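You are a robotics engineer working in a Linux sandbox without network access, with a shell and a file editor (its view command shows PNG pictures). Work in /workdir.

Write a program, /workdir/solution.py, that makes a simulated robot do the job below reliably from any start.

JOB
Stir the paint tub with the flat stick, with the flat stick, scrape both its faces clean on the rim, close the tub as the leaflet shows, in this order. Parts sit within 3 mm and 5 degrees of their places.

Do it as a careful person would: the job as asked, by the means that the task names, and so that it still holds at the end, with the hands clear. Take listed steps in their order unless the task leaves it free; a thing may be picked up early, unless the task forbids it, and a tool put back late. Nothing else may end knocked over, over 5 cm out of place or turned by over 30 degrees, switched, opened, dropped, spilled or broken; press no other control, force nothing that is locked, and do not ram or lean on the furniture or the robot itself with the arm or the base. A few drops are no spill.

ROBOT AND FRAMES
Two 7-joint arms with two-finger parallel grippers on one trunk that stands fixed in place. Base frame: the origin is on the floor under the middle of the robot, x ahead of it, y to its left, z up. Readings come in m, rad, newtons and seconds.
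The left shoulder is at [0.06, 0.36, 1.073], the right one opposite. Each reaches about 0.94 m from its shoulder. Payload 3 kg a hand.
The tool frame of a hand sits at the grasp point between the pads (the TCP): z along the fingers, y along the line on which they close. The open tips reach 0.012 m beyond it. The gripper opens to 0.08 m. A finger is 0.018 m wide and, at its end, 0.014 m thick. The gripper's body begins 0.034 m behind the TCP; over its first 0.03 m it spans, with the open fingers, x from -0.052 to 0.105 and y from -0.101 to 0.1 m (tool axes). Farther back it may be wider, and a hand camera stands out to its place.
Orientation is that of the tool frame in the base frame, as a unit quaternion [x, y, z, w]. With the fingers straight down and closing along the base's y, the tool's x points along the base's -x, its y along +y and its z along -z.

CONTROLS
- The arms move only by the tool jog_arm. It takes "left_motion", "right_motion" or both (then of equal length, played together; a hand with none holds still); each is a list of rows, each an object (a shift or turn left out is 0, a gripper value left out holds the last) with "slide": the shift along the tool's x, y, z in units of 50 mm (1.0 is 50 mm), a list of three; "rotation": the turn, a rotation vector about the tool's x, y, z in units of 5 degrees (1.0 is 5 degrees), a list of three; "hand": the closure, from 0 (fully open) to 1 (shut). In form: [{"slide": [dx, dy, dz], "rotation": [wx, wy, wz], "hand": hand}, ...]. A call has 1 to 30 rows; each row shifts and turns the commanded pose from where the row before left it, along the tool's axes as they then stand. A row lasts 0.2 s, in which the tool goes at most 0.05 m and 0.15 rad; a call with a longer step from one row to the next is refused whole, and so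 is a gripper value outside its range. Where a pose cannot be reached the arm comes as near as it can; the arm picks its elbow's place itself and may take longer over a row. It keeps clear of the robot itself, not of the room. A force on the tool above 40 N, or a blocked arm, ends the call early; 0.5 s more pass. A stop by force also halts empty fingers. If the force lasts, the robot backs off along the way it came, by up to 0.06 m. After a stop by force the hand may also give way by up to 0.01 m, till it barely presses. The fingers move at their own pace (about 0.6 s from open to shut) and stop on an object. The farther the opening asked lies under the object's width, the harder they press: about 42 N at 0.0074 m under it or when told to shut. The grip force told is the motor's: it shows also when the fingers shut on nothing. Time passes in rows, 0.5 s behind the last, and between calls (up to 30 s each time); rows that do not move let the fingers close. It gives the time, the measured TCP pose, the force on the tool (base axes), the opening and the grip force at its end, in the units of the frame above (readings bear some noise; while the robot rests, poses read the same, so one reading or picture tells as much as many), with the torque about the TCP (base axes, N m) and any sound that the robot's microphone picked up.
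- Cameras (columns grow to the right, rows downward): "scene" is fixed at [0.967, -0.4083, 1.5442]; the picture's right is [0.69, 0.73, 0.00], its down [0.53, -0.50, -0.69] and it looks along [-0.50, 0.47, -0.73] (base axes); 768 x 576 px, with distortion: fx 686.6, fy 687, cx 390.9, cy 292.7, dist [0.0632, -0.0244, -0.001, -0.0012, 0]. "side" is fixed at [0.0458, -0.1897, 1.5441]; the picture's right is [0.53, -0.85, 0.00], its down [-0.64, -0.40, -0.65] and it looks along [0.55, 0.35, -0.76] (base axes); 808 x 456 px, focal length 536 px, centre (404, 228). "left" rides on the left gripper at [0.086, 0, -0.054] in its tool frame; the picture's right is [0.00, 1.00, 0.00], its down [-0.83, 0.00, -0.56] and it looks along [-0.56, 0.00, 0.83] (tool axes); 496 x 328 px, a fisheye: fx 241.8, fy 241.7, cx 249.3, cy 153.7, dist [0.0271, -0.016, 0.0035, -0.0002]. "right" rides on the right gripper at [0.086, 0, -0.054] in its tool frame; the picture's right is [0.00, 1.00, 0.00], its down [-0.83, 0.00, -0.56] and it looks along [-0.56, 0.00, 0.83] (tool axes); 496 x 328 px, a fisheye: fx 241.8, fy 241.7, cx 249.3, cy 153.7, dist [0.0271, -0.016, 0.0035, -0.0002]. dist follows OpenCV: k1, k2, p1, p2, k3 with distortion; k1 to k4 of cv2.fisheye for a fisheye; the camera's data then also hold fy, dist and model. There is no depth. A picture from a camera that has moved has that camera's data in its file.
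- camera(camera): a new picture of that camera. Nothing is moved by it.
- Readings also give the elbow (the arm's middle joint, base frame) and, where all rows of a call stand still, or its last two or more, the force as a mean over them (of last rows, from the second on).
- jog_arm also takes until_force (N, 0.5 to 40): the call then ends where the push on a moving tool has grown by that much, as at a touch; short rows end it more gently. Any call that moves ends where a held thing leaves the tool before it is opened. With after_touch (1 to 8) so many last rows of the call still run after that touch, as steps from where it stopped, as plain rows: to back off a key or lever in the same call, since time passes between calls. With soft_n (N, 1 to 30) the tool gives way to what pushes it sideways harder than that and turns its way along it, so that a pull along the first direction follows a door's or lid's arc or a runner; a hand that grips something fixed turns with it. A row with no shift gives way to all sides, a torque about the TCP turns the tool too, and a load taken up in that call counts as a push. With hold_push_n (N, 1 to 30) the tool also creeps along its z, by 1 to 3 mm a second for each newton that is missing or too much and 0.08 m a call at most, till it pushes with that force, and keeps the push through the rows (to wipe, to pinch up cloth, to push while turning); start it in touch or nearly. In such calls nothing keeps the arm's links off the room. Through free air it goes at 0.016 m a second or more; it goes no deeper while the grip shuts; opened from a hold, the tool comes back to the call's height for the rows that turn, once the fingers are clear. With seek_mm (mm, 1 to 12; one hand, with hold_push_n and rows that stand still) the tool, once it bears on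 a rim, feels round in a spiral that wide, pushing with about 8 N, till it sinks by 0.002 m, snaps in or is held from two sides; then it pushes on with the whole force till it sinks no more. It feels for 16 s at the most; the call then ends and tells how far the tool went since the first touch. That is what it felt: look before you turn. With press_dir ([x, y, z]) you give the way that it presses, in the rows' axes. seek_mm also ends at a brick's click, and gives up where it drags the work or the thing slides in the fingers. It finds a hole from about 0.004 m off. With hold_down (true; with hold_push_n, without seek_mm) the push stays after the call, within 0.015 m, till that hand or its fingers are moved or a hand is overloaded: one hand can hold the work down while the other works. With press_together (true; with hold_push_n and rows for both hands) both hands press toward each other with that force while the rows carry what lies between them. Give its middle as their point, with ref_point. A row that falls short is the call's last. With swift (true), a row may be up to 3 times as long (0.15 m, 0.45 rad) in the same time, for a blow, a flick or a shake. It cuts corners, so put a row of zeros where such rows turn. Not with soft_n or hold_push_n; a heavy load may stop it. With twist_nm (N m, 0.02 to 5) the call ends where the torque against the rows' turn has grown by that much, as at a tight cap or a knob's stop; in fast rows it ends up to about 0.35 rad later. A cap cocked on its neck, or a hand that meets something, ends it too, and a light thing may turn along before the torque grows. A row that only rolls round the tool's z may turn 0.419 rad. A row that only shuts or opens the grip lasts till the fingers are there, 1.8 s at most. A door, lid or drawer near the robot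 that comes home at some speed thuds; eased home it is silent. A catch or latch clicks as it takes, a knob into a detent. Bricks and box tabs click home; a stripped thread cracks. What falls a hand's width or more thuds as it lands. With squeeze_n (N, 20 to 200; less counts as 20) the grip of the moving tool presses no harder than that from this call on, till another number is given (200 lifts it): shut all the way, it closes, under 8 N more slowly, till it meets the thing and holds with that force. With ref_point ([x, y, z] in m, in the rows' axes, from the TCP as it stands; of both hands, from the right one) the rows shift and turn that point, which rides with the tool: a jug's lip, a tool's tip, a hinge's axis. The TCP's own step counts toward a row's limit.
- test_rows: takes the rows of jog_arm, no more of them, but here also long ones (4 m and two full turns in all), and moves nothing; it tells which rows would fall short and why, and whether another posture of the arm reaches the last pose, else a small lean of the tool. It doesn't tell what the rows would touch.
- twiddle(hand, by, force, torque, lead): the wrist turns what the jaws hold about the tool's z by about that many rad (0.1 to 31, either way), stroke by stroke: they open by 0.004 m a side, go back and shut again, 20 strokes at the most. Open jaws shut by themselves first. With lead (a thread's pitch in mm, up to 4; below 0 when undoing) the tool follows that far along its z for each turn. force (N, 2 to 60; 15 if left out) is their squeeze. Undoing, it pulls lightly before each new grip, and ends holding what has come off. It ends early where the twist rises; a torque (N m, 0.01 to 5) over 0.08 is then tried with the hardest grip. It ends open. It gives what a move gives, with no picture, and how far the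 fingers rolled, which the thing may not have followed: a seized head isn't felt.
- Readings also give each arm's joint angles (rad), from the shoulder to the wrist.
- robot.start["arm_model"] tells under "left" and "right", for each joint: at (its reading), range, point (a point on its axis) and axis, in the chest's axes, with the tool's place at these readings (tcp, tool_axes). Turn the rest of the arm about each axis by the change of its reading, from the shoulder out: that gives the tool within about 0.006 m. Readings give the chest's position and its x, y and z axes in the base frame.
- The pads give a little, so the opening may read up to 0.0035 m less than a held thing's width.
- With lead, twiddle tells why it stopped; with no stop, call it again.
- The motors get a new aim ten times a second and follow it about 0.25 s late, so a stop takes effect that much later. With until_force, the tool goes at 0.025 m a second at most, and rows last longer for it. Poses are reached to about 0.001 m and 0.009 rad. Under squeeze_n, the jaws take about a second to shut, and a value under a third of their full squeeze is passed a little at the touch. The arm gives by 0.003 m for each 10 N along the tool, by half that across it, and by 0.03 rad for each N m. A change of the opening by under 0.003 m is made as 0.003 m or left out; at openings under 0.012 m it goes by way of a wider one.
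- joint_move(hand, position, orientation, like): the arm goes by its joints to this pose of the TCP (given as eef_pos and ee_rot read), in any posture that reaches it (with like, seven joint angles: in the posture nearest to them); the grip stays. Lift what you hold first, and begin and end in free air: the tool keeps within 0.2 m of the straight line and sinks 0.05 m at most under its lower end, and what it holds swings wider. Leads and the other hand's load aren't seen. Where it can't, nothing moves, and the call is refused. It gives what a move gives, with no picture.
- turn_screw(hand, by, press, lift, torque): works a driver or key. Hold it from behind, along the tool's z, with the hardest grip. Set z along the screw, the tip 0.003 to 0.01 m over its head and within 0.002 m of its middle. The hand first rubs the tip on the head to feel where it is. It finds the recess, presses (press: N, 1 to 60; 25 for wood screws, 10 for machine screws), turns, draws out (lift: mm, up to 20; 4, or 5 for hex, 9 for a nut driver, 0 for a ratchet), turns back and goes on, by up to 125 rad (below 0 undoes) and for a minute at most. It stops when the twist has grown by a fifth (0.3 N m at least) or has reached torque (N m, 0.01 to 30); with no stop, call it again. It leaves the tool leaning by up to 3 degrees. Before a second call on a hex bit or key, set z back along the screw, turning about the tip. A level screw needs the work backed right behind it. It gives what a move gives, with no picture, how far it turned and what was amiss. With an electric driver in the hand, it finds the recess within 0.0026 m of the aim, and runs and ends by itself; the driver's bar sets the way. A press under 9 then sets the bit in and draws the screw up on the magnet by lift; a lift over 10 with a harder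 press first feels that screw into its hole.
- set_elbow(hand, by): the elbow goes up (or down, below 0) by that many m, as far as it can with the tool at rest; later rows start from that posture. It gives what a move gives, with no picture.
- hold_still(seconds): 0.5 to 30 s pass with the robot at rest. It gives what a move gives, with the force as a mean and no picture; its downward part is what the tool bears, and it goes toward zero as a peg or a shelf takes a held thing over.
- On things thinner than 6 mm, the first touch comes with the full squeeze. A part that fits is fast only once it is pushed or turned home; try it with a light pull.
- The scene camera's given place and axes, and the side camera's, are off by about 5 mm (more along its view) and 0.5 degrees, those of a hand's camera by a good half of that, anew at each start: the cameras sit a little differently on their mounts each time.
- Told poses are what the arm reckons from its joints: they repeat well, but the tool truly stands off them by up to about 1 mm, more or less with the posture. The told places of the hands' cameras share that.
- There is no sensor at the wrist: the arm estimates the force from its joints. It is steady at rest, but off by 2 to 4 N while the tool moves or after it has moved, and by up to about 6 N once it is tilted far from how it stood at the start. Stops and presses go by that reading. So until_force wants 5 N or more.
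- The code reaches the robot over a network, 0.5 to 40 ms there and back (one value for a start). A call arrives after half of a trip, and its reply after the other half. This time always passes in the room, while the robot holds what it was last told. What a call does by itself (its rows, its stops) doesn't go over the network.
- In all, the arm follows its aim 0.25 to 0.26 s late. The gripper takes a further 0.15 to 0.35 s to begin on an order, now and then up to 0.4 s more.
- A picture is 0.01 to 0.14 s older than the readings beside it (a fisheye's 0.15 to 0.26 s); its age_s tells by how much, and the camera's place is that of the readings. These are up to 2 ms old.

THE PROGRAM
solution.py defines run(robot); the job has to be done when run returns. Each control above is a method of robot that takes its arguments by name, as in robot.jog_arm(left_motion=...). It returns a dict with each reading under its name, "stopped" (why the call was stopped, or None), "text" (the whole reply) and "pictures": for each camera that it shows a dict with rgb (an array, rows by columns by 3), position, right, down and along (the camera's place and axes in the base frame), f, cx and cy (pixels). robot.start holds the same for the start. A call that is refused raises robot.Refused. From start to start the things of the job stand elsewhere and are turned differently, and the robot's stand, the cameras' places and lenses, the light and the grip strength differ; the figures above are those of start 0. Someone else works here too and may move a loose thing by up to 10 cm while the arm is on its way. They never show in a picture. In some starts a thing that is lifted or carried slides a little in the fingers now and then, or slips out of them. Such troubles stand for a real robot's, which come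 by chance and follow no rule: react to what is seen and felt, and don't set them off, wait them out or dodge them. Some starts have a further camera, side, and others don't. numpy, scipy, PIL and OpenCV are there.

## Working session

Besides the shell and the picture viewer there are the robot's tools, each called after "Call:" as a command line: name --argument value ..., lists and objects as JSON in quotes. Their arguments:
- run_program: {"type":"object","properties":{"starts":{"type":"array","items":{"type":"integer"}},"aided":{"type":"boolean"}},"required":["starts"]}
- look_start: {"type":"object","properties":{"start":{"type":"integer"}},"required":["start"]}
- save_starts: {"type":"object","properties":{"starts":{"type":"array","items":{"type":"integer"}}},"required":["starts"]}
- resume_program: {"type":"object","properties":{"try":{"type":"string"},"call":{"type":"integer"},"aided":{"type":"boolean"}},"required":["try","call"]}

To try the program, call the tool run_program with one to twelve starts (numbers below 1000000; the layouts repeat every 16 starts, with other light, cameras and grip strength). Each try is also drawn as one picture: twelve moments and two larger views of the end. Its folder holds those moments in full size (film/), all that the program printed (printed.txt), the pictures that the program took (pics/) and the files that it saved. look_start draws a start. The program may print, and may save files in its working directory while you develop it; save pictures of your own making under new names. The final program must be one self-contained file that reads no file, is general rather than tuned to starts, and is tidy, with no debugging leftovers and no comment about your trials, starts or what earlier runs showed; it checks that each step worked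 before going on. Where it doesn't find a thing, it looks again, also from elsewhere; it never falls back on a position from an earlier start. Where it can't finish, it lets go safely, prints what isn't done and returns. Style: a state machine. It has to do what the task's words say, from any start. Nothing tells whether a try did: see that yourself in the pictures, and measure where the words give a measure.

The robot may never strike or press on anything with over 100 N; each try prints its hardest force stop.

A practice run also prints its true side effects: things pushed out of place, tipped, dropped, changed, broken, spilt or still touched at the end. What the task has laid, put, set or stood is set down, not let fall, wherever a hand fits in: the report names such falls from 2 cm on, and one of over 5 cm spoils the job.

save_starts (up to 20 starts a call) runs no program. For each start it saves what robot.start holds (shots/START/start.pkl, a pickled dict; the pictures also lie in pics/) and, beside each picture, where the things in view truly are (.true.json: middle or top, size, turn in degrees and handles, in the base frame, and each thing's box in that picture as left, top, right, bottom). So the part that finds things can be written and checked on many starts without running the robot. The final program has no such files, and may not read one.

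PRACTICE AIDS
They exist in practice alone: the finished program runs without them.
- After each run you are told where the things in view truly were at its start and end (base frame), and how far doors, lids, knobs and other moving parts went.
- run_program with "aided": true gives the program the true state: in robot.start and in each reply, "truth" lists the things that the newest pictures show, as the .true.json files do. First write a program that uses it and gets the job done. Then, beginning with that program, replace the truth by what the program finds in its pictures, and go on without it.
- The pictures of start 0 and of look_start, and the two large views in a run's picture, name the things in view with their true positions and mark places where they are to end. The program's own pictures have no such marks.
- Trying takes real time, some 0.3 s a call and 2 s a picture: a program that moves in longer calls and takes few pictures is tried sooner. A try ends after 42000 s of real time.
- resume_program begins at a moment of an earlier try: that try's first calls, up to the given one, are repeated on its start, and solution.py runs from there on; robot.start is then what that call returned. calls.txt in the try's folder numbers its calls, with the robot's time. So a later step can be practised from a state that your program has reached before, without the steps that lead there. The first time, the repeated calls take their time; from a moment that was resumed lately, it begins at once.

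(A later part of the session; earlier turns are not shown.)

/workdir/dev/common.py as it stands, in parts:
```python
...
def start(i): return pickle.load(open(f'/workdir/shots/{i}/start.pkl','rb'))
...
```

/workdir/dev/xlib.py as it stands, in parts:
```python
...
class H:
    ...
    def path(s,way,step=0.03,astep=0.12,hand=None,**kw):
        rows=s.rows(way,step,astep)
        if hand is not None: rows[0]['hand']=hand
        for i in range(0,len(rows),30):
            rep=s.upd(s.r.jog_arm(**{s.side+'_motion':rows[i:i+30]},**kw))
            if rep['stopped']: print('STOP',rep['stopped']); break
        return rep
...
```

```bash
cd /workdir && cat src/65_sight.py; ls runs/040_start109/pics | grep png | tr '\n' ' '
```

```text
# ---------------------------------------------------------------- looking

AROUND = np.arange(0, 360, 15) * DEG
FOUND = 0.35  # The least match of a thing that is really there.
LEAST_SLIDE = 0.005  # The least slide of the held stick that a picture tells for certain.
TALL = ("tub", "leaflet", "stick", "glass")
SMALL = ("lid", *RING_COLOURS, "spout", "cap", "sieve")

# Where the cameras stand to see the whole table, and where they aim: (x, x) for both hands and (y, y) for each.
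STATION_X = ((0.38, 0.43), (0.56, 0.58), (0.74, 0.77))
STATION_Y = {"left": (0.13, 0.1), "right": (-0.12, -0.02)}
STATION_HEIGHT = 1.18
ELSEWHERE = ((-0.07, -0.08), (0.06, 0.08))


def floating(axes, pivot, shifts, turns):
    return Give(axes, pivot * Z, np.r_[mm(shifts), np.multiply(turns, DEG)])


class Sight:
    """Takes pictures with the hands' cameras and keeps the world up to date."""

    def __init__(self, world, hands):
        self.world, self.hands = world, hands
        self.missed = {}

    @property
    def lookers(self):
        """The hands that may roam over the table: both or, while one holds something, only that one."""
        return sorted([hand for hand in self.hands if not hand.other.load], key=lambda hand: hand.parked)

    # -- taking pictures

    @staticmethod
    def observe(hand, target, eyes, bias=0.0, rolls=(150, 180, 210)):
        """A list with a picture of the target from the easiest of the eyes; empty if none can be reached."""
        cameras = np.array([[frame(eye, target - eye, -Z + 0.01 * X) @ spin(Z * roll * DEG) for roll in rolls]
                            for eye in eyes])
        bias = np.broadcast_to(bias(cameras) if callable(bias) else np.reshape(bias, (-1, 1)), cameras.shape[:2])
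        return [hand.look()] if hand.go(cameras.reshape(-1, 4, 4) @ inv(hand.mount), bias.ravel()) else []

    def overview(self, hand, shift=(0, 0)):
        y, aim_y = np.add(STATION_Y[hand.side], shift[1])
        return [view for x, aim_x in np.add(STATION_X, shift[0])
                for view in self.observe(hand, np.array([aim_x, aim_y, TABLE]), [np.array([x, y, STATION_HEIGHT])],
                                         lambda cameras: cameras[..., 1, 0] ** 2, range(0, 360, 30))]

    def circle(self, hand, target, out, up, count, bias=0.0):
        """Pictures of the target from several sides."""
        views = []
        for _ in range(count):
            sides = [np.arccos(np.clip(heading(AROUND) @ unit((view.eye - target) * (X + Y)), -1, 1)) for view in views]
            crowding = sum(4 * np.exp(-(side / 1.2) ** 2) for side in sides)
            views += self.observe(hand, target, target + out * heading(AROUND) + up * Z, bias + crowding)
        return views

    def close_views(self, target, out, up, bias=0.0):
        """Two pictures of the target by the nearer hand or, failing that, by the other or from farther off."""
        hands = sorted(self.hands, key=lambda hand: norm(hand.arm.shoulder - target + 0.03 * Y))
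        for scale, hand in itertools.product((1, 1.4, 2), hands):
            views = self.circle(hand, target, out * scale, up * scale, 2, bias)
            if len(views) == 2:
                return views
        raise OutOfReach("no camera can come near enough")

    # -- things on the table

    def settle_on(self, views, name, T, give, reaches=(5, 3, 2)):
        """The pose near T that suits the views, and how well."""
        T = refine(self.world, views, {name: T}, {name: give}, reaches=reaches)[name]
        return T, match(self.world, views, name, T[None])[0]

    def search_closely(self, name, spots):
        """Looks at one spot after the other from near by. Gives the pose of the part and how well it is seen."""
        for spot in spots:
            with contextlib.suppress(OutOfReach):
                T, score = search(self.world, self.close_views(spot, 0.1, 0.12), name, [spot])
                if score >= FOUND:
                    return T, score
        return None, 0.0

    def locate(self, names, views):
        """Searches the views for things, and looks again from elsewhere for those that they do not show."""
        for shift in (*ELSEWHERE, None):
            lost = []
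            for name in names:
                T, score = search(self.world, views, name)
                if score < FOUND and name in SMALL:
                    T, score = self.search_closely(name, likely_spots(self.world, views, name)[:2])
                if score >= FOUND or name == "glass" and score >= 0.6 * FOUND and self.world.stick_stands_in(T):
                    self.world.put(name, T)
                else:
                    lost.append(name)
            names = lost
            if not lost or shift is None:
                return lost
            views += [view for hand in self.lookers for view in self.overview(hand, shift)]

    def adjust(self, views, names, shift, reaches, pads=False):
        """Fits these things and the way the cameras sit on their mounts together, at last by the fingers' pads too."""
        poses = {name: self.world.things[name] for name in names}
        self.world.things.update(refine(self.world, views, poses, {name: resting(name, shift) for name in names},
                                        self.hands, reaches, pads))

    def survey(self):
        """Finds everything for the first time. Gives the name of the ring that the leaflet asks for."""
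        self.world.things.clear()
        views = [view for hand in self.hands for view in self.overview(hand)]
        if self.locate(["tub"], views):
            raise Trouble("the tub is nowhere to be seen")
        self.adjust(views, ["tub"], 0.01, (7, 5, 3))
        if self.locate(TALL[1:], views):
            raise Trouble("the leaflet, the stick or its glass is nowhere to be seen")
        self.world.level = TABLE
        for hand in self.hands[::-1]:
            views += self.circle(hand, self.world.things["tub"][:3, 3] + 0.03 * Z, 0.16, 0.23, 3)
        self.adjust(views, ["tub"], 0.01, (8, 6, 4, 3, 2))
        self.adjust(views, ["tub"], 0.003, (7, 5, 3, 2), pads=True)
        for name in TALL[1:]:
            self.world.things[name] = fit(self.world, views, name, [self.world.things[name]], resting(name, 0.004))[0]
        self.locate(SMALL, views)
        self.adjust(views, list(self.world.things), 0.003, (3, 2, 2), pads=True)
        self.world.footholds = [T[:2, 3] for T in self.world.things.values()]
        return ring_in_leaflet(self.world, views)

    def still_there(self, views, name):
        """Whether the views show a thing where it was. A vessel that has been nudged is followed."""
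        if name not in self.world.things:
            return False
        T = self.world.things[name]
        if name == "glass" and self.world.stick_stands_in(T) and self.still_there(views, "stick"):
            return True  # The stick shows better than the glass that it leans in.
        if name in VESSELS:
            nudged, score = fit(self.world, views, name, [T], resting(name))
            if score >= FOUND and apart(T, nudged)[0] > 0.003:
                self.world.put(name, nudged)
            return score >= FOUND
        return match(self.world, views, name, T[None], 0.002)[0] >= FOUND

    def review(self, names=TALL + SMALL):
        """Checks that things are still where they were, and searches for those that are not. Gives the lost ones."""
        world, views = self.world, []
        doubtful = [name for name in names if name not in world.stack[1:]]
        for hand in self.lookers:
            views += self.overview(hand)
            doubtful = [name for name in doubtful if not self.still_there(views, name)]
            if not doubtful:
                return []
        last_seen = {name: world.things.pop(name) for name in doubtful if name in world.things and name not in VESSELS}
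        lost = self.locate(doubtful, views)
        world.things.update({name: T for name, T in last_seen.items() if name in lost})
        self.missed = {name: T for name, T in self.missed.items() if name not in lost}
        return lost

    def last_seen(self, name):
        if name not in self.world.things:
            raise Trouble(f"the {name} is nowhere to be seen")
        return self.world.things[name]

    def inspect_stick(self):
        """Takes a close look at the stick where it stands."""
        S = self.last_seen("stick")
        middle, top = apply(S, np.outer([0.12, 0.17], Z))
        views = self.close_views(middle, 0.17, 0.15, 12 * (np.abs(heading(AROUND) @ S[:3, 0]) - 0.7) ** 2)
        S, score = search(self.world, views, "stick", [top])
        if score < FOUND:
            del self.world.things["stick"]
            raise Trouble("the stick is not where it was")
        self.world.things["stick"] = S

    def inspect_part(self, name):
        """Takes a close look at a part where it lies: on the table or, badly fitted, on the tub."""
        world, P = self.world, self.last_seen(name)
        views = self.close_views(middle_of(name, P), 0.1, 0.12, 4 * (name == "cap") * (heading(AROUND) @ P[:3, 1]) ** 2)
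        if P[2, 3] > TABLE + TUB_HEIGHT / 2:
            P, score = fit(world, views, name, [P], floating(np.eye(3), 0, (3, 3, 3), (6, 6, 0)))
        else:
            P, score = search(world, views, name, [middle_of(name, P)])
        if score < FOUND:
            del world.things[name]
            raise Trouble(f"the {name} is not where it was")
        world.things[name] = open_end_first(world, views, P) if name == "cap" else P

    def miss(self, name):
        """Reports that a picture lacks a thing, unless a search has confirmed its place since the last such report."""
        before, self.missed[name] = self.missed.get(name), self.world.things[name]
        if before is None or norm(middle_of(name, before) - middle_of(name, self.missed[name])) > 0.005:
            raise Missing(f"the {name} is not seen where it was")

    def find_again(self, hand, name, shift=0.001, turn=0.04):
        """Looks once more at a thing that the hand is about to touch."""
        P, score = self.settle_on([hand.look()], name, self.world.things[name], resting(name, shift, turn))
        if score < 0.7 * FOUND:
            self.miss(name)
        else:
            self.world.put(name, P)

    # -- the stick at work

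    def watch_stick(self, hand, faces=(1, -1)):
        """A list with a picture of one of these faces of the held stick, taken by the other hand if it can."""
        target = apply(hand.held, 0.07 * Z[None])[0]
        facing = np.max([face * heading(AROUND) @ hand.held[:3, 1] for face in faces], 0)
        eyes = target + 0.27 * heading(AROUND[facing > 0.4]) + 0.11 * Z
        with self.world.supposing("stick", hand.held):
            views = self.observe(hand.other, target, eyes, 3 * (1 - facing[facing > 0.4]))
            hand.other.park()
        if not views:
            return []
        tool, along = hand.pose, hand.in_hand[:3, 2]
        guesses = [tool @ spin(Y * turn * DEG) @ shifted(hand.in_hand, -slide * along)
                   for turn in range(-12, 13, 2) for slide in np.arange(-0.003, 0.031, 0.003)]
        S, score = fit(self.world, views, "stick", guesses, floating(tool[:3, :3], 0.18, (1.5, 0, 1.5), (0, 1, 0)))
        if score < FOUND:
            return []
        slide = (inv(S) @ tool - inv(hand.in_hand))[2, 3]
        hand.in_hand = inv(tool) @ S @ pose(Z * (slide if slide < LEAST_SLIDE else 0))
        return views

    # -- the parts at work

    def check_part(self, hand):
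        """Checks that the part sits in the hand as before, or finds how far it has slid down. Gives the picture."""
        if not hand.holds():
            raise Trouble(f"the {hand.load} has left the {hand.side} hand")
        name, view, tool = hand.load, hand.look(), hand.pose
        plumb = frame(tool[:3, 3], tool[:3, 1] * tool[2, 1] - Z, tool[:3, 1])[:3, :3]
        score = self.settle_on([view], name, hand.held, floating(plumb, 0, (0.3, 0.3, 0.3), (0, 0, 0)), (2,))[1]
        guesses = [shifted(hand.held, slide * plumb[:, 2]) for slide in np.arange(0, 0.018, 0.001)]
        slid, better = fit(self.world, [view], name, guesses, floating(plumb, 0, (0.1, 0.3, 1), (0, 0, 0)), (0.001,))
        if better > max(score / 0.6, 0.45):
            hand.in_hand = inv(tool) @ slid
        return view

    def find_seat(self, hand, support):
        """Finds the support in one picture with the part that is to go onto it. Tells whether it was seen."""
        view, T = self.check_part(hand), self.world.things[support]
        found, score = self.settle_on([view], support, T, resting(support, 0.001, 0.02))
        if score < 0.7 * FOUND:
            return False
        ray = unit(T[:3, 3] + PROFILES[support][-1, 0] * Z - view.eye)
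        if ray[2] > -0.5 and score < 1.6 * FOUND:  # So flat and poor a view tells little about distance.
            level = unit(ray * (X + Y))
            found = shifted(found, level * (level @ (T - found)[:3, 3]))
        self.world.put(support, found)
        return True

    def sits(self, hand, name, seat):
        """Whether a part that has been let go sits at its seat. A doubt is settled from two more sides."""
        views = [hand.look()]
        for _ in range(2):
            P, score = self.settle_on(views, name, seat, floating(np.eye(3), 0, (1.5, 1.5, 1), (2, 2, 0)), (7, 5, 3, 2))
            if score >= 0.85 * FOUND and norm((P - seat)[:3, 3]) < 0.006 and angle(P[:3, 2], Z) < 10 * DEG:
                return True
            if len(views) == 1:
                views += self.close_views(middle_of(name, seat), 0.12, 0.12)
        return False


000_left.png 000_right.png 000_scene.png 000_side.png 007_left.png 011_left.png 014_left.png 020_right.png 024_right.png 027_right.png 031_right.png 035_right.png 040_right.png 047_left.png 052_left.png 057_left.png 061_left.png 064_left.png 069_left.png 072_left.png 082_right.png 088_left.png 103_left.png 108_right.png 113_left.png 123_right.png 128_left.png 138_right.png 143_left.png 152_right.png 158_left.png 167_right.png 172_left.png 181_right.png 187_left.png 196_right.png 202_right.png 210_right.png 214_left.png 224_left.png 227_left.png 230_left.png 236_right.png 239_right.png 242_right.png 245_right.png 249_right.png 257_left.png 260_left.png 267_left.png 272_left.png 275_left.png 289_left.png 293_left.png 296_left.png 300_left.png 306_left.png 314_right.png 317_right.png 322_right.png 326_right.png 329_right.png 335_right.png 340_right.png 343_right.png 346_right.png 349_right.png 352_right.png 356_right.png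 359_right.png 362_right.png 369_left.png 372_left.png 375_left.png 381_right.png 386_right.png 390_right.png 393_right.png 400_right.png 403_right.png 408_right.png 414_right.png 419_right.png 422_right.png 425_right.png 428_right.png 433_right.png 441_right.png 444_right.png 450_right.png 461_right.png 465_right.png 468_right.png 471_right.png 474_right.png 481_left.png 484_left.png 489_left.png 495_left.png 499_left.png 516_left.png 519_left.png 522_left.png 526_left.png 533_left.png 540_left.png 543_left.png 548_left.png 560_left.png 563_left.png 566_left.png 571_right.png 574_right.png 577_right.png 581_right.png 585_right.png 593_left.png 596_left.png 601_left.png 607_left.png 610_left.png 
```

```bash
cd /workdir && cat > dev/faces.py <<'E'
import sys,glob,re,os
import numpy as np, cv2
run=sys.argv[1]; out=sys.argv[2]
rows=[]
for d in sorted(glob.glob(f'runs/{run}_start*'),key=lambda s:int(s.split('start')[1])):
    ps=sorted(p for p in glob.glob(d+'/pics/*.png') if not os.path.basename(p).startswith('000'))
    s=''.join('L' if 'left' in p else 'R' for p in ps)
    m=max(list(re.finditer('(RL){5,}RR',s))+list(re.finditer('(LR){5,}LL',s)),key=lambda m:m.end())
    a,b=m.start(),m.end()
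    tiles=[]
    for i,kind in ((a-2,'t'),(a-1,'t'),(a,'s'),(b-2,'s'),(b-1,'s')):
        im=cv2.imread(ps[i])
        if kind=='s': c=im[70:235,209:289]; c=cv2.resize(c,(116,240),interpolation=cv2.INTER_CUBIC)
        else: c=im[0:160,194:304]; c=cv2.resize(c,(165,240),interpolation=cv2.INTER_CUBIC)
        tiles.append(c)
    r=np.hstack(tiles).copy()
    cv2.putText(r,d.split('start')[1],(3,235),0,0.7,(0,255,255),2)
    rows.append(np.pad(r,((2,2),(3,3),(0,0))))
if len(rows)%2: rows.append(rows[0]*0)
cv2.imwrite(out,np.vstack([np.hstack(rows[i:i+2]) for i in range(0,len(rows),2)]))
E
python dev/faces.py 040 /workdir/dev/faces040.png
```

```text
(no output)
```

View /workdir/dev/faces040.png

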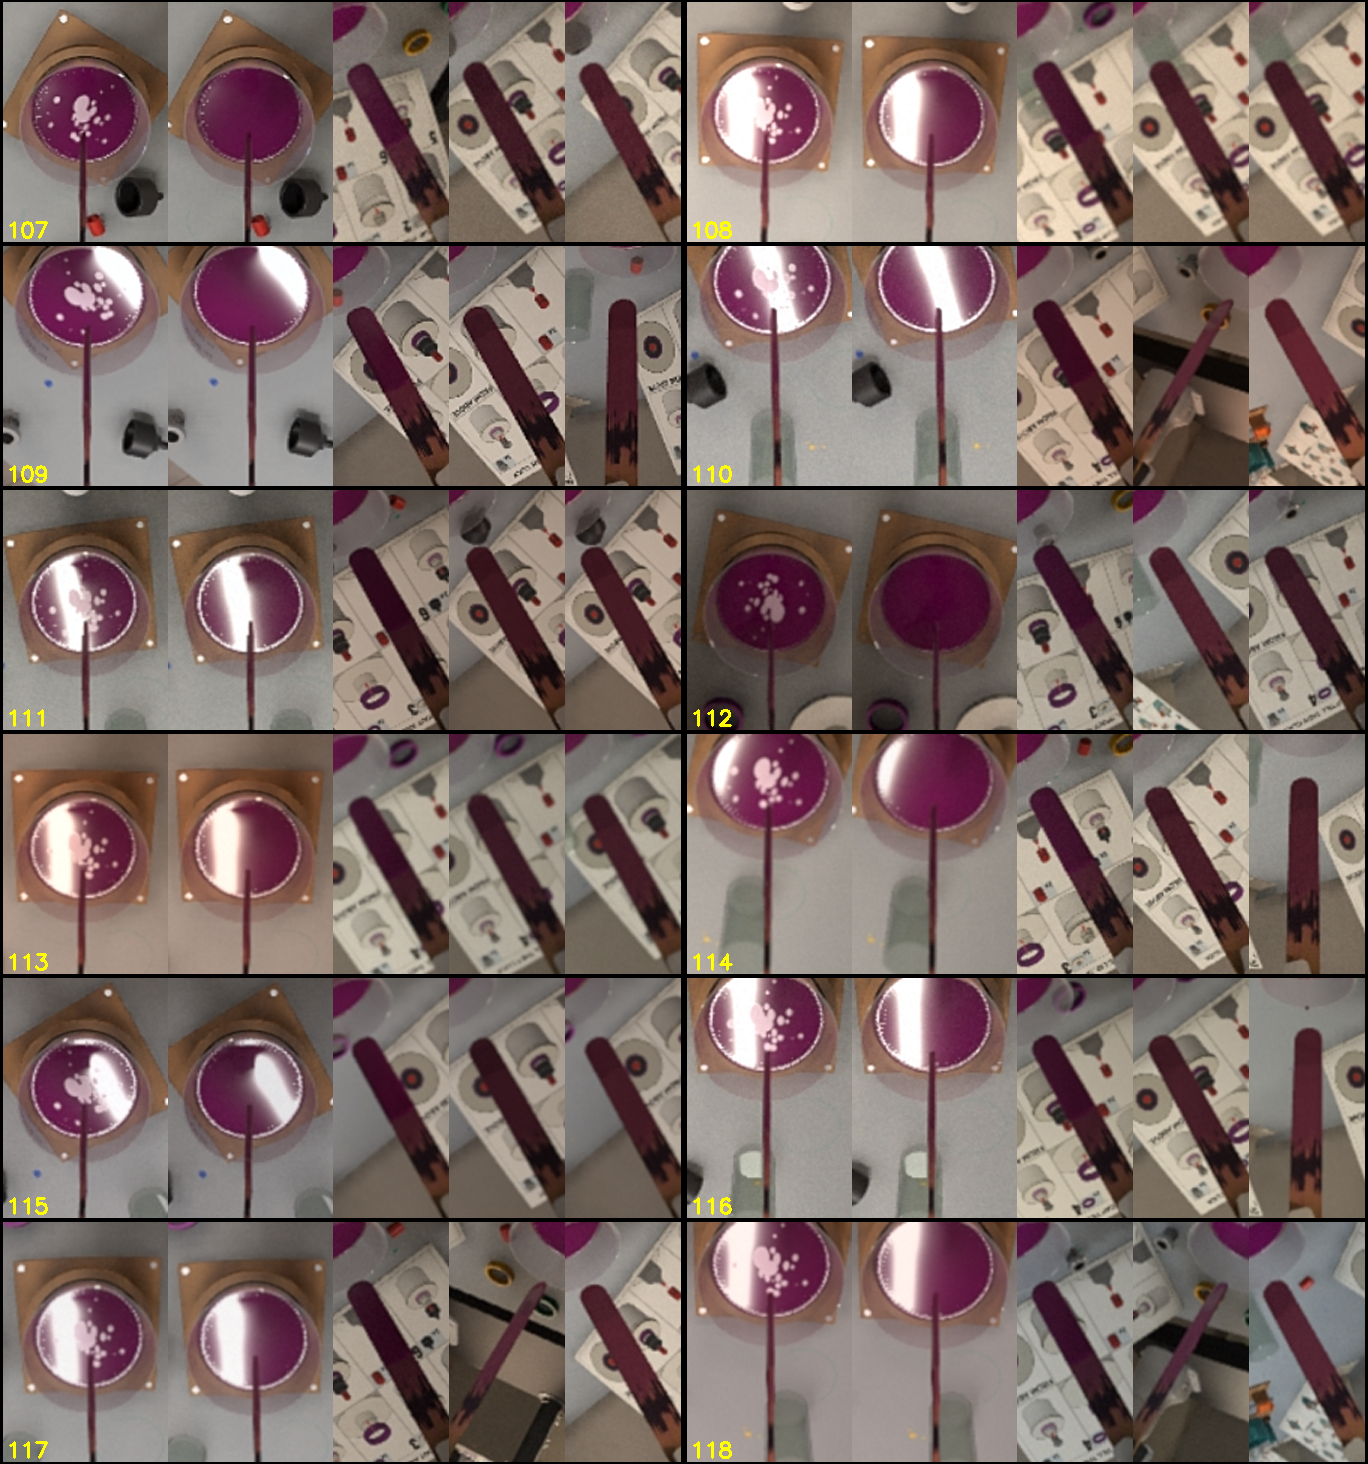

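Call:
run_program --starts '[119,120,121,122,123,124,125,126,127,128,129,130]'

```text
start 119: the program ran to its end; ended at 920 s after 620 calls; force stops 0; side effects: none; picture: runs/041_start119/film.png
truly, at the start (base frame, m): flat stick middle [0.672, 0.07, 0.849], turned -61.0 degrees; paint tub middle [0.56, 0.118, 0.786], turned 0.0 degrees; purple ring middle [0.469, 0.233, 0.746], turned 56.0 degrees; sieve middle [0.568, 0.242, 0.755], turned 176.0 degrees; tub lid middle [0.42, 0.04, 0.76], turned 0.0 degrees; spout middle [0.641, 0.248, 0.76], turned -46.0 degrees; spout cap middle [0.575, -0.042, 0.748], turned -149.0 degrees; leaflet middle [0.563, 0.429, 0.873], turned 2.0 degrees; yellow ring middle [0.375, 0.233, 0.746], turned 0.0 degrees; drip glass middle [0.68, 0.054, 0.79], turned 29.0 degrees
truly, at the end (base frame, m): flat stick middle [0.67, 0.069, 0.846], turned -57.0 degrees; paint tub middle [0.561, 0.118, 0.786], turned -1.0 degrees; purple ring middle [0.561, 0.118, 0.836], turned 1.0 degrees; sieve middle [0.561, 0.118, 0.852], turned 144.0 degrees; tub lid middle [0.561, 0.118, 0.839], turned -22.0 degrees; spout middle [0.561, 0.118, 0.873], turned 117.0 degrees; spout cap middle [0.561, 0.118, 0.894], turned 105.0 degrees
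Trying again: the left hand was stopped: stopped in row 5 (left hand): the held thing left the tool; the commanded pose is now the measured one.
The paint is stirred, the stick is scraped and the tub is closed.

start 120: the program ran to its end; ended at 821 s after 546 calls; force stops 0; side effects: none; picture: runs/041_start120/film.png
truly, at the start (base frame, m): flat stick middle [0.775, 0.228, 0.849], turned -70.0 degrees; paint tub middle [0.66, 0.118, 0.786], turned 0.0 degrees; purple ring middle [0.562, 0.223, 0.746], turned 123.0 degrees; sieve middle [0.817, 0.046, 0.755], turned -10.0 degrees; tub lid middle [0.565, -0.058, 0.76], turned 39.0 degrees; spout middle [0.695, 0.206, 0.76], turned -159.0 degrees; spout cap middle [0.698, -0.045, 0.748], turned 19.0 degrees; leaflet middle [0.662, 0.434, 0.873], turned 12.0 degrees; yellow ring middle [0.475, 0.233, 0.746], turned 0.0 degrees; green ring middle [0.435, 0.153, 0.746], turned 0.0 degrees
truly, at the end (base frame, m): flat stick middle [0.775, 0.228, 0.847], turned -73.0 degrees; paint tub middle [0.66, 0.118, 0.786], turned 0.0 degrees; purple ring middle [0.66, 0.119, 0.836], turned 112.0 degrees; sieve middle [0.66, 0.118, 0.852], turned -8.0 degrees; tub lid middle [0.66, 0.118, 0.839], turned 52.0 degrees; spout middle [0.66, 0.118, 0.873], turned 120.0 degrees; spout cap middle [0.66, 0.118, 0.894], turned -105.0 degrees
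The paint is stirred, the stick is scraped and the tub is closed.

start 121: the program ran to its end; ended at 846 s after 570 calls; force stops 0; side effects: none; picture: runs/041_start121/film.png
truly, at the start (base frame, m): flat stick middle [0.671, 0.126, 0.849], turned -105.0 degrees; paint tub middle [0.51, 0.018, 0.786], turned 0.0 degrees; purple ring middle [0.57, 0.148, 0.746], turned -111.0 degrees; sieve middle [0.466, 0.178, 0.755], turned 77.0 degrees; tub lid middle [0.48, -0.134, 0.76], turned 92.0 degrees; spout middle [0.707, -0.015, 0.76], turned -72.0 degrees; spout cap middle [0.65, -0.033, 0.748], turned 78.0 degrees; leaflet middle [0.57, 0.342, 0.873], turned -9.0 degrees; yellow ring middle [0.325, 0.133, 0.746], turned 0.0 degrees; drip glass middle [0.667, 0.109, 0.79], turned -15.0 degrees
truly, at the end (base frame, m): flat stick middle [0.671, 0.126, 0.846], turned -100.0 degrees; paint tub middle [0.511, 0.019, 0.786], turned 0.0 degrees; purple ring middle [0.511, 0.019, 0.836], turned -122.0 degrees; sieve middle [0.511, 0.019, 0.852], turned 60.0 degrees; tub lid middle [0.511, 0.019, 0.839], turned 107.0 degrees; spout middle [0.511, 0.019, 0.873], turned -105.0 degrees; spout cap middle [0.511, 0.019, 0.894], turned -113.0 degrees
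Trying again: the lid is not where it was.
Trying again: the left arm was stopped: stopped (left hand): the held thing left the tool; the commanded pose is now the measured one.
The paint is stirred, the stick is scraped and the tub is closed.

start 122: the program ran to its end; ended at 870 s after 570 calls; force stops 0; side effects: none; picture: runs/041_start122/film.png
truly, at the start (base frame, m): flat stick middle [0.658, 0.191, 0.849], turned -127.0 degrees; paint tub middle [0.56, 0.068, 0.786], turned 0.0 degrees; purple ring middle [0.38, -0.001, 0.746], turned -44.0 degrees; sieve middle [0.855, -0.011, 0.755], turned -138.0 degrees; tub lid middle [0.547, -0.081, 0.76], turned -16.0 degrees; spout middle [0.738, -0.067, 0.76], turned 26.0 degrees; spout cap middle [0.515, 0.199, 0.748], turned -147.0 degrees; leaflet middle [0.542, 0.373, 0.873], turned 1.0 degrees; drip glass middle [0.648, 0.177, 0.79], turned -37.0 degrees; yellow ring middle [0.375, 0.183, 0.746], turned 0.0 degrees
truly, at the end (base frame, m): flat stick middle [0.658, 0.19, 0.846], turned -126.0 degrees; paint tub middle [0.56, 0.068, 0.786], turned 6.0 degrees; purple ring middle [0.56, 0.068, 0.836], turned -40.0 degrees; sieve middle [0.56, 0.069, 0.852], turned -122.0 degrees; tub lid middle [0.56, 0.068, 0.839], turned -2.0 degrees; spout middle [0.56, 0.068, 0.873], turned -109.0 degrees; spout cap middle [0.56, 0.068, 0.894], turned 128.0 degrees
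The paint is stirred, the stick is scraped and the tub is closed.

start 123: the program ran to its end; ended at 881 s after 575 calls; force stops 0; side effects: none; picture: runs/041_start123/film.png
truly, at the start (base frame, m): flat stick middle [0.687, 0.104, 0.849], turned -64.0 degrees; paint tub middle [0.51, 0.018, 0.786], turned 0.0 degrees; purple ring middle [0.301, -0.042, 0.746], turned -152.0 degrees; sieve middle [0.77, 0.108, 0.755], turned 110.0 degrees; tub lid middle [0.658, -0.124, 0.76], turned 82.0 degrees; spout middle [0.559, 0.124, 0.756], turned 87.0 degrees; spout cap middle [0.622, 0.101, 0.748], turned 54.0 degrees; leaflet middle [0.484, 0.329, 0.873], turned 7.0 degrees; yellow ring middle [0.325, 0.133, 0.746], turned 0.0 degrees; drip glass middle [0.694, 0.089, 0.79], turned 26.0 degrees; green ring middle [0.285, 0.053, 0.746], turned 0.0 degrees
truly, at the end (base frame, m): flat stick middle [0.687, 0.104, 0.846], turned -61.0 degrees; paint tub middle [0.511, 0.018, 0.786], turned -1.0 degrees; purple ring middle [0.51, 0.018, 0.836], turned -171.0 degrees; sieve middle [0.51, 0.018, 0.852], turned 97.0 degrees; tub lid middle [0.511, 0.018, 0.839], turned 99.0 degrees; spout middle [0.511, 0.018, 0.873], turned -66.0 degrees; spout cap middle [0.511, 0.018, 0.894], turned -65.0 degrees
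Trying again: the lid is not where it was.
The paint is stirred, the stick is scraped and the tub is closed.

start 124: the program ran to its end; ended at 1300 s after 913 calls; force stops 0; side effects: none; picture: runs/041_start124/film.png
truly, at the start (base frame, m): flat stick middle [0.531, 0.155, 0.849], turned -89.0 degrees; paint tub middle [0.51, 0.018, 0.786], turned 0.0 degrees; purple ring middle [0.402, 0.15, 0.746], turned 20.0 degrees; sieve middle [0.405, 0.037, 0.755], turned -106.0 degrees; tub lid middle [0.305, -0.044, 0.76], turned -1.0 degrees; spout middle [0.78, 0.045, 0.76], turned -32.0 degrees; spout cap middle [0.69, 0.062, 0.748], turned -165.0 degrees; leaflet middle [0.496, 0.338, 0.873], turned 6.0 degrees; drip glass middle [0.531, 0.138, 0.79], turned 1.0 degrees
truly, at the end (base frame, m): flat stick middle [0.53, 0.155, 0.845], turned -86.0 degrees; paint tub middle [0.511, 0.018, 0.786], turned 0.0 degrees; purple ring middle [0.51, 0.018, 0.836], turned 7.0 degrees; sieve middle [0.511, 0.018, 0.852], turned -63.0 degrees; tub lid middle [0.511, 0.018, 0.839], turned -21.0 degrees; spout middle [0.511, 0.018, 0.873], turned 7.0 degrees; spout cap middle [1.474, 0.077, 0.748], turned 142.0 degrees
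Trying again: the right arm was stopped: stopped (right hand): the held thing left the tool; the commanded pose is now the measured one.
Trying again: the cap is nowhere to be seen.
Trying again: the cap is nowhere to be seen.
Trying again: the cap is nowhere to be seen.
Trying again: the cap is nowhere to be seen.
Trying again: the cap is nowhere to be seen.
Trying again: the cap is nowhere to be seen.
Trying again: the cap is nowhere to be seen.
Not done: fit the cap

start 125: the program ran to its end; ended at 818 s after 549 calls; force stops 0; side effects: none; picture: runs/041_start125/film.png
truly, at the start (base frame, m): flat stick middle [0.832, 0.144, 0.849], turned -123.0 degrees; paint tub middle [0.66, 0.068, 0.786], turned 0.0 degrees; purple ring middle [0.554, 0.121, 0.746], turned -108.0 degrees; sieve middle [0.736, -0.098, 0.755], turned -30.0 degrees; tub lid middle [0.497, -0.074, 0.76], turned 130.0 degrees; spout middle [0.842, 0.02, 0.76], turned 36.0 degrees; spout cap middle [0.733, 0.163, 0.748], turned -138.0 degrees; leaflet middle [0.663, 0.347, 0.873], turned 6.0 degrees; yellow ring middle [0.475, 0.183, 0.746], turned 0.0 degrees
truly, at the end (base frame, m): flat stick middle [0.832, 0.144, 0.845], turned -121.0 degrees; paint tub middle [0.661, 0.068, 0.786], turned 0.0 degrees; purple ring middle [0.662, 0.068, 0.836], turned -124.0 degrees; sieve middle [0.661, 0.067, 0.852], turned -15.0 degrees; tub lid middle [0.661, 0.068, 0.839], turned 157.0 degrees; spout middle [0.661, 0.068, 0.873], turned 116.0 degrees; spout cap middle [0.661, 0.068, 0.894], turned 96.0 degrees
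The paint is stirred, the stick is scraped and the tub is closed.

start 126: the program ran to its end; ended at 713 s after 467 calls; force stops 0; side effects: none; picture: runs/041_start126/film.png
truly, at the start (base frame, m): flat stick middle [0.789, -0.014, 0.849], turned -106.0 degrees; paint tub middle [0.61, 0.018, 0.786], turned 0.0 degrees; purple ring middle [0.609, -0.091, 0.746], turned -41.0 degrees; sieve middle [0.54, 0.14, 0.755], turned -167.0 degrees; tub lid middle [0.429, -0.098, 0.76], turned 145.0 degrees; spout middle [0.704, -0.089, 0.76], turned -75.0 degrees; spout cap middle [0.541, -0.109, 0.748], turned -155.0 degrees; leaflet middle [0.65, 0.322, 0.873], turned 2.0 degrees; drip glass middle [0.785, -0.031, 0.79], turned -16.0 degrees; yellow ring middle [0.425, 0.133, 0.746], turned 0.0 degrees; green ring middle [0.385, 0.053, 0.746], turned 0.0 degrees
truly, at the end (base frame, m): flat stick middle [0.789, -0.014, 0.846], turned -104.0 degrees; paint tub middle [0.61, 0.019, 0.786], turned 0.0 degrees; purple ring middle [0.611, 0.018, 0.836], turned -14.0 degrees; sieve middle [0.61, 0.019, 0.852], turned -177.0 degrees; tub lid middle [0.61, 0.019, 0.839], turned 148.0 degrees; spout middle [0.61, 0.019, 0.873], turned 180.0 degrees; spout cap middle [0.61, 0.019, 0.894], turned 120.0 degrees
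The paint is stirred, the stick is scraped and the tub is closed.

start 127: the program ran to its end; ended at 944 s after 642 calls; force stops 0; side effects: none; picture: runs/041_start127/film.png
truly, at the start (base frame, m): flat stick middle [0.773, 0.061, 0.849], turned -100.0 degrees; paint tub middle [0.61, 0.018, 0.786], turned 0.0 degrees; purple ring middle [0.676, -0.119, 0.746], turned -98.0 degrees; sieve middle [0.504, 0.026, 0.755], turned -6.0 degrees; tub lid middle [0.425, -0.095, 0.76], turned -127.0 degrees; spout middle [0.656, 0.142, 0.76], turned -153.0 degrees; spout cap middle [0.532, 0.128, 0.748], turned 121.0 degrees; leaflet middle [0.656, 0.319, 0.873], turned 5.0 degrees; yellow ring middle [0.425, 0.133, 0.746], turned 0.0 degrees; drip glass middle [0.77, 0.043, 0.79], turned -10.0 degrees; green ring middle [0.385, 0.053, 0.746], turned 0.0 degrees
truly, at the end (base frame, m): flat stick middle [0.773, 0.061, 0.849], turned -101.0 degrees; paint tub middle [0.61, 0.018, 0.786], turned -3.0 degrees; purple ring middle [0.61, 0.018, 0.836], turned -88.0 degrees; sieve middle [0.609, 0.017, 0.852], turned 26.0 degrees; tub lid middle [0.61, 0.018, 0.839], turned -121.0 degrees; spout middle [0.61, 0.018, 0.873], turned -66.0 degrees; spout cap middle [0.61, 0.018, 0.894], turned -60.0 degrees
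Trying again: the left hand was stopped: stopped in row 5 (left hand): the held thing left the tool; the commanded pose is now the measured one.
Trying again: the left hand was stopped: stopped in row 5 (left hand): the held thing left the tool; the commanded pose is now the measured one.
The paint is stirred, the stick is scraped and the tub is closed.

start 128: the program ran to its end; ended at 683 s after 472 calls; force stops 0; side effects: none; picture: runs/041_start128/film.png
truly, at the start (base frame, m): flat stick middle [0.682, 0.089, 0.849], turned -80.0 degrees; paint tub middle [0.56, 0.018, 0.786], turned 0.0 degrees; purple ring middle [0.409, 0.037, 0.746], turned 7.0 degrees; sieve middle [0.513, 0.142, 0.755], turned -89.0 degrees; tub lid middle [0.416, -0.095, 0.76], turned 171.0 degrees; spout middle [0.774, -0.023, 0.76], turned -125.0 degrees; spout cap middle [0.708, -0.084, 0.748], turned 80.0 degrees; leaflet middle [0.516, 0.347, 0.873], turned -9.0 degrees; drip glass middle [0.685, 0.072, 0.79], turned 10.0 degrees
truly, at the end (base frame, m): flat stick middle [0.682, 0.089, 0.846], turned -78.0 degrees; paint tub middle [0.56, 0.017, 0.786], turned 0.0 degrees; purple ring middle [0.56, 0.018, 0.836], turned 18.0 degrees; sieve middle [0.56, 0.018, 0.852], turned -98.0 degrees; tub lid middle [0.56, 0.017, 0.839], turned -165.0 degrees; spout middle [0.56, 0.017, 0.873], turned -105.0 degrees; spout cap middle [0.56, 0.017, 0.894], turned -135.0 degrees
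The paint is stirred, the stick is scraped and the tub is closed.

start 129: the program ran to its end; ended at 685 s after 467 calls; force stops 0; side effects: none; picture: runs/041_start129/film.png
truly, at the start (base frame, m): flat stick middle [0.61, 0.157, 0.849], turned -89.0 degrees; paint tub middle [0.51, 0.018, 0.786], turned 0.0 degrees; purple ring middle [0.426, 0.146, 0.746], turned 44.0 degrees; sieve middle [0.66, -0.087, 0.755], turned -91.0 degrees; tub lid middle [0.349, -0.099, 0.76], turned -83.0 degrees; spout middle [0.807, -0.066, 0.76], turned 177.0 degrees; spout cap middle [0.773, 0.062, 0.748], turned 60.0 degrees; leaflet middle [0.451, 0.318, 0.873], turned 5.0 degrees; drip glass middle [0.61, 0.14, 0.79], turned 1.0 degrees; yellow ring middle [0.325, 0.133, 0.746], turned 0.0 degrees; green ring middle [0.285, 0.053, 0.746], turned 0.0 degrees
truly, at the end (base frame, m): flat stick middle [0.61, 0.157, 0.846], turned -91.0 degrees; paint tub middle [0.511, 0.017, 0.786], turned 0.0 degrees; purple ring middle [0.511, 0.017, 0.836], turned 22.0 degrees; sieve middle [0.511, 0.017, 0.852], turned -69.0 degrees; tub lid middle [0.511, 0.017, 0.839], turned -46.0 degrees; spout middle [0.511, 0.017, 0.873], turned -75.0 degrees; spout cap middle [0.511, 0.017, 0.894], turned -138.0 degrees
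The paint is stirred, the stick is scraped and the tub is closed.

start 130: the program ran to its end; ended at 830 s after 551 calls; force stops 0; side effects: none; picture: runs/041_start130/film.png
truly, at the start (base frame, m): flat stick middle [0.797, 0.105, 0.849], turned -73.0 degrees; paint tub middle [0.66, 0.068, 0.786], turned 0.0 degrees; purple ring middle [0.779, -0.059, 0.746], turned 153.0 degrees; sieve middle [0.667, -0.057, 0.755], turned -94.0 degrees; tub lid middle [0.466, -0.066, 0.76], turned 112.0 degrees; spout middle [0.511, 0.087, 0.76], turned 61.0 degrees; spout cap middle [0.545, 0.163, 0.748], turned -99.0 degrees; leaflet middle [0.674, 0.381, 0.873], turned 12.0 degrees; yellow ring middle [0.475, 0.183, 0.746], turned 0.0 degrees; green ring middle [0.435, 0.103, 0.746], turned 0.0 degrees
truly, at the end (base frame, m): flat stick middle [0.797, 0.105, 0.846], turned -74.0 degrees; paint tub middle [0.661, 0.068, 0.786], turned 0.0 degrees; purple ring middle [0.661, 0.068, 0.836], turned 160.0 degrees; sieve middle [0.661, 0.068, 0.852], turned -92.0 degrees; tub lid middle [0.661, 0.068, 0.839], turned 139.0 degrees; spout middle [0.661, 0.068, 0.873], turned 111.0 degrees; spout cap middle [0.661, 0.068, 0.894], turned 96.0 degrees
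The paint is stirred, the stick is scraped and the tub is closed.
```

```bash
cd /workdir && cat src/*.py | cmp - solution.py; cat runs/041_start124/printed.txt; grep -n -i "left the tool\|stopp" runs/041_start124/calls.txt | head; sed -n 440,500p runs/041_start124/calls.txt | tr '\n' ';'; ls runs/041_start124/pics | grep png | awk -F_ '$1>440 && $1<560' | tr '\n' ' '
```

```text
Trying again: the right arm was stopped: stopped (right hand): the held thing left the tool; the commanded pose is now the measured one.
Trying again: the cap is nowhere to be seen.
Trying again: the cap is nowhere to be seen.
Trying again: the cap is nowhere to be seen.
Trying again: the cap is nowhere to be seen.
Trying again: the cap is nowhere to be seen.
Trying again: the cap is nowhere to be seen.
Trying again: the cap is nowhere to be seen.
Not done: fit the cap
440 687.1 s camera;441 691.0 s joint_move;442 692.9 s joint_move;443 694.0 s jog_arm;444 696.1 s joint_move;445 698.0 s joint_move;446 699.1 s hold_still;447 699.1 s camera;448 700.9 s jog_arm;449 701.9 s hold_still;450 702.0 s camera;451 703.7 s jog_arm;452 704.9 s jog_arm;453 706.4 s jog_arm;454 707.4 s hold_still;455 707.5 s camera;456 708.8 s joint_move;457 709.8 s joint_move;458 712.1 s joint_move;459 713.7 s joint_move;460 714.7 s hold_still;461 714.7 s camera;462 717.3 s joint_move;463 718.3 s hold_still;464 718.4 s camera;465 719.9 s joint_move;466 720.9 s hold_still;467 721.0 s camera;468 723.7 s joint_move;469 726.1 s joint_move;470 728.4 s joint_move;471 729.9 s joint_move;472 730.9 s hold_still;473 731.0 s camera;474 732.7 s joint_move;475 733.7 s hold_still;476 733.7 s camera;477 735.3 s joint_move;478 736.4 s hold_still;479 736.4 s camera;480 741.2 s joint_move;481 742.2 s hold_still;482 742.3 s camera;483 744.6 s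 joint_move;484 745.6 s hold_still;485 745.6 s camera;486 747.1 s joint_move;487 748.1 s hold_still;488 748.2 s camera;489 750.5 s joint_move;490 752.1 s joint_move;491 753.9 s joint_move;492 754.9 s hold_still;493 755.0 s camera;494 757.5 s joint_move;495 758.5 s hold_still;496 758.5 s camera;497 759.9 s joint_move;498 760.9 s hold_still;499 761.0 s camera;500 766.5 s joint_move;442_left.png 447_left.png 453_left.png 456_left.png 470_left.png 473_left.png 476_left.png 479_left.png 484_left.png 491_right.png 494_right.png 499_right.png 505_right.png 508_right.png 511_right.png 518_left.png 521_left.png 524_left.png 527_left.png 530_left.png 533_left.png 538_right.png 541_right.png 544_right.png 548_right.png 552_right.png 556_right.png 
```

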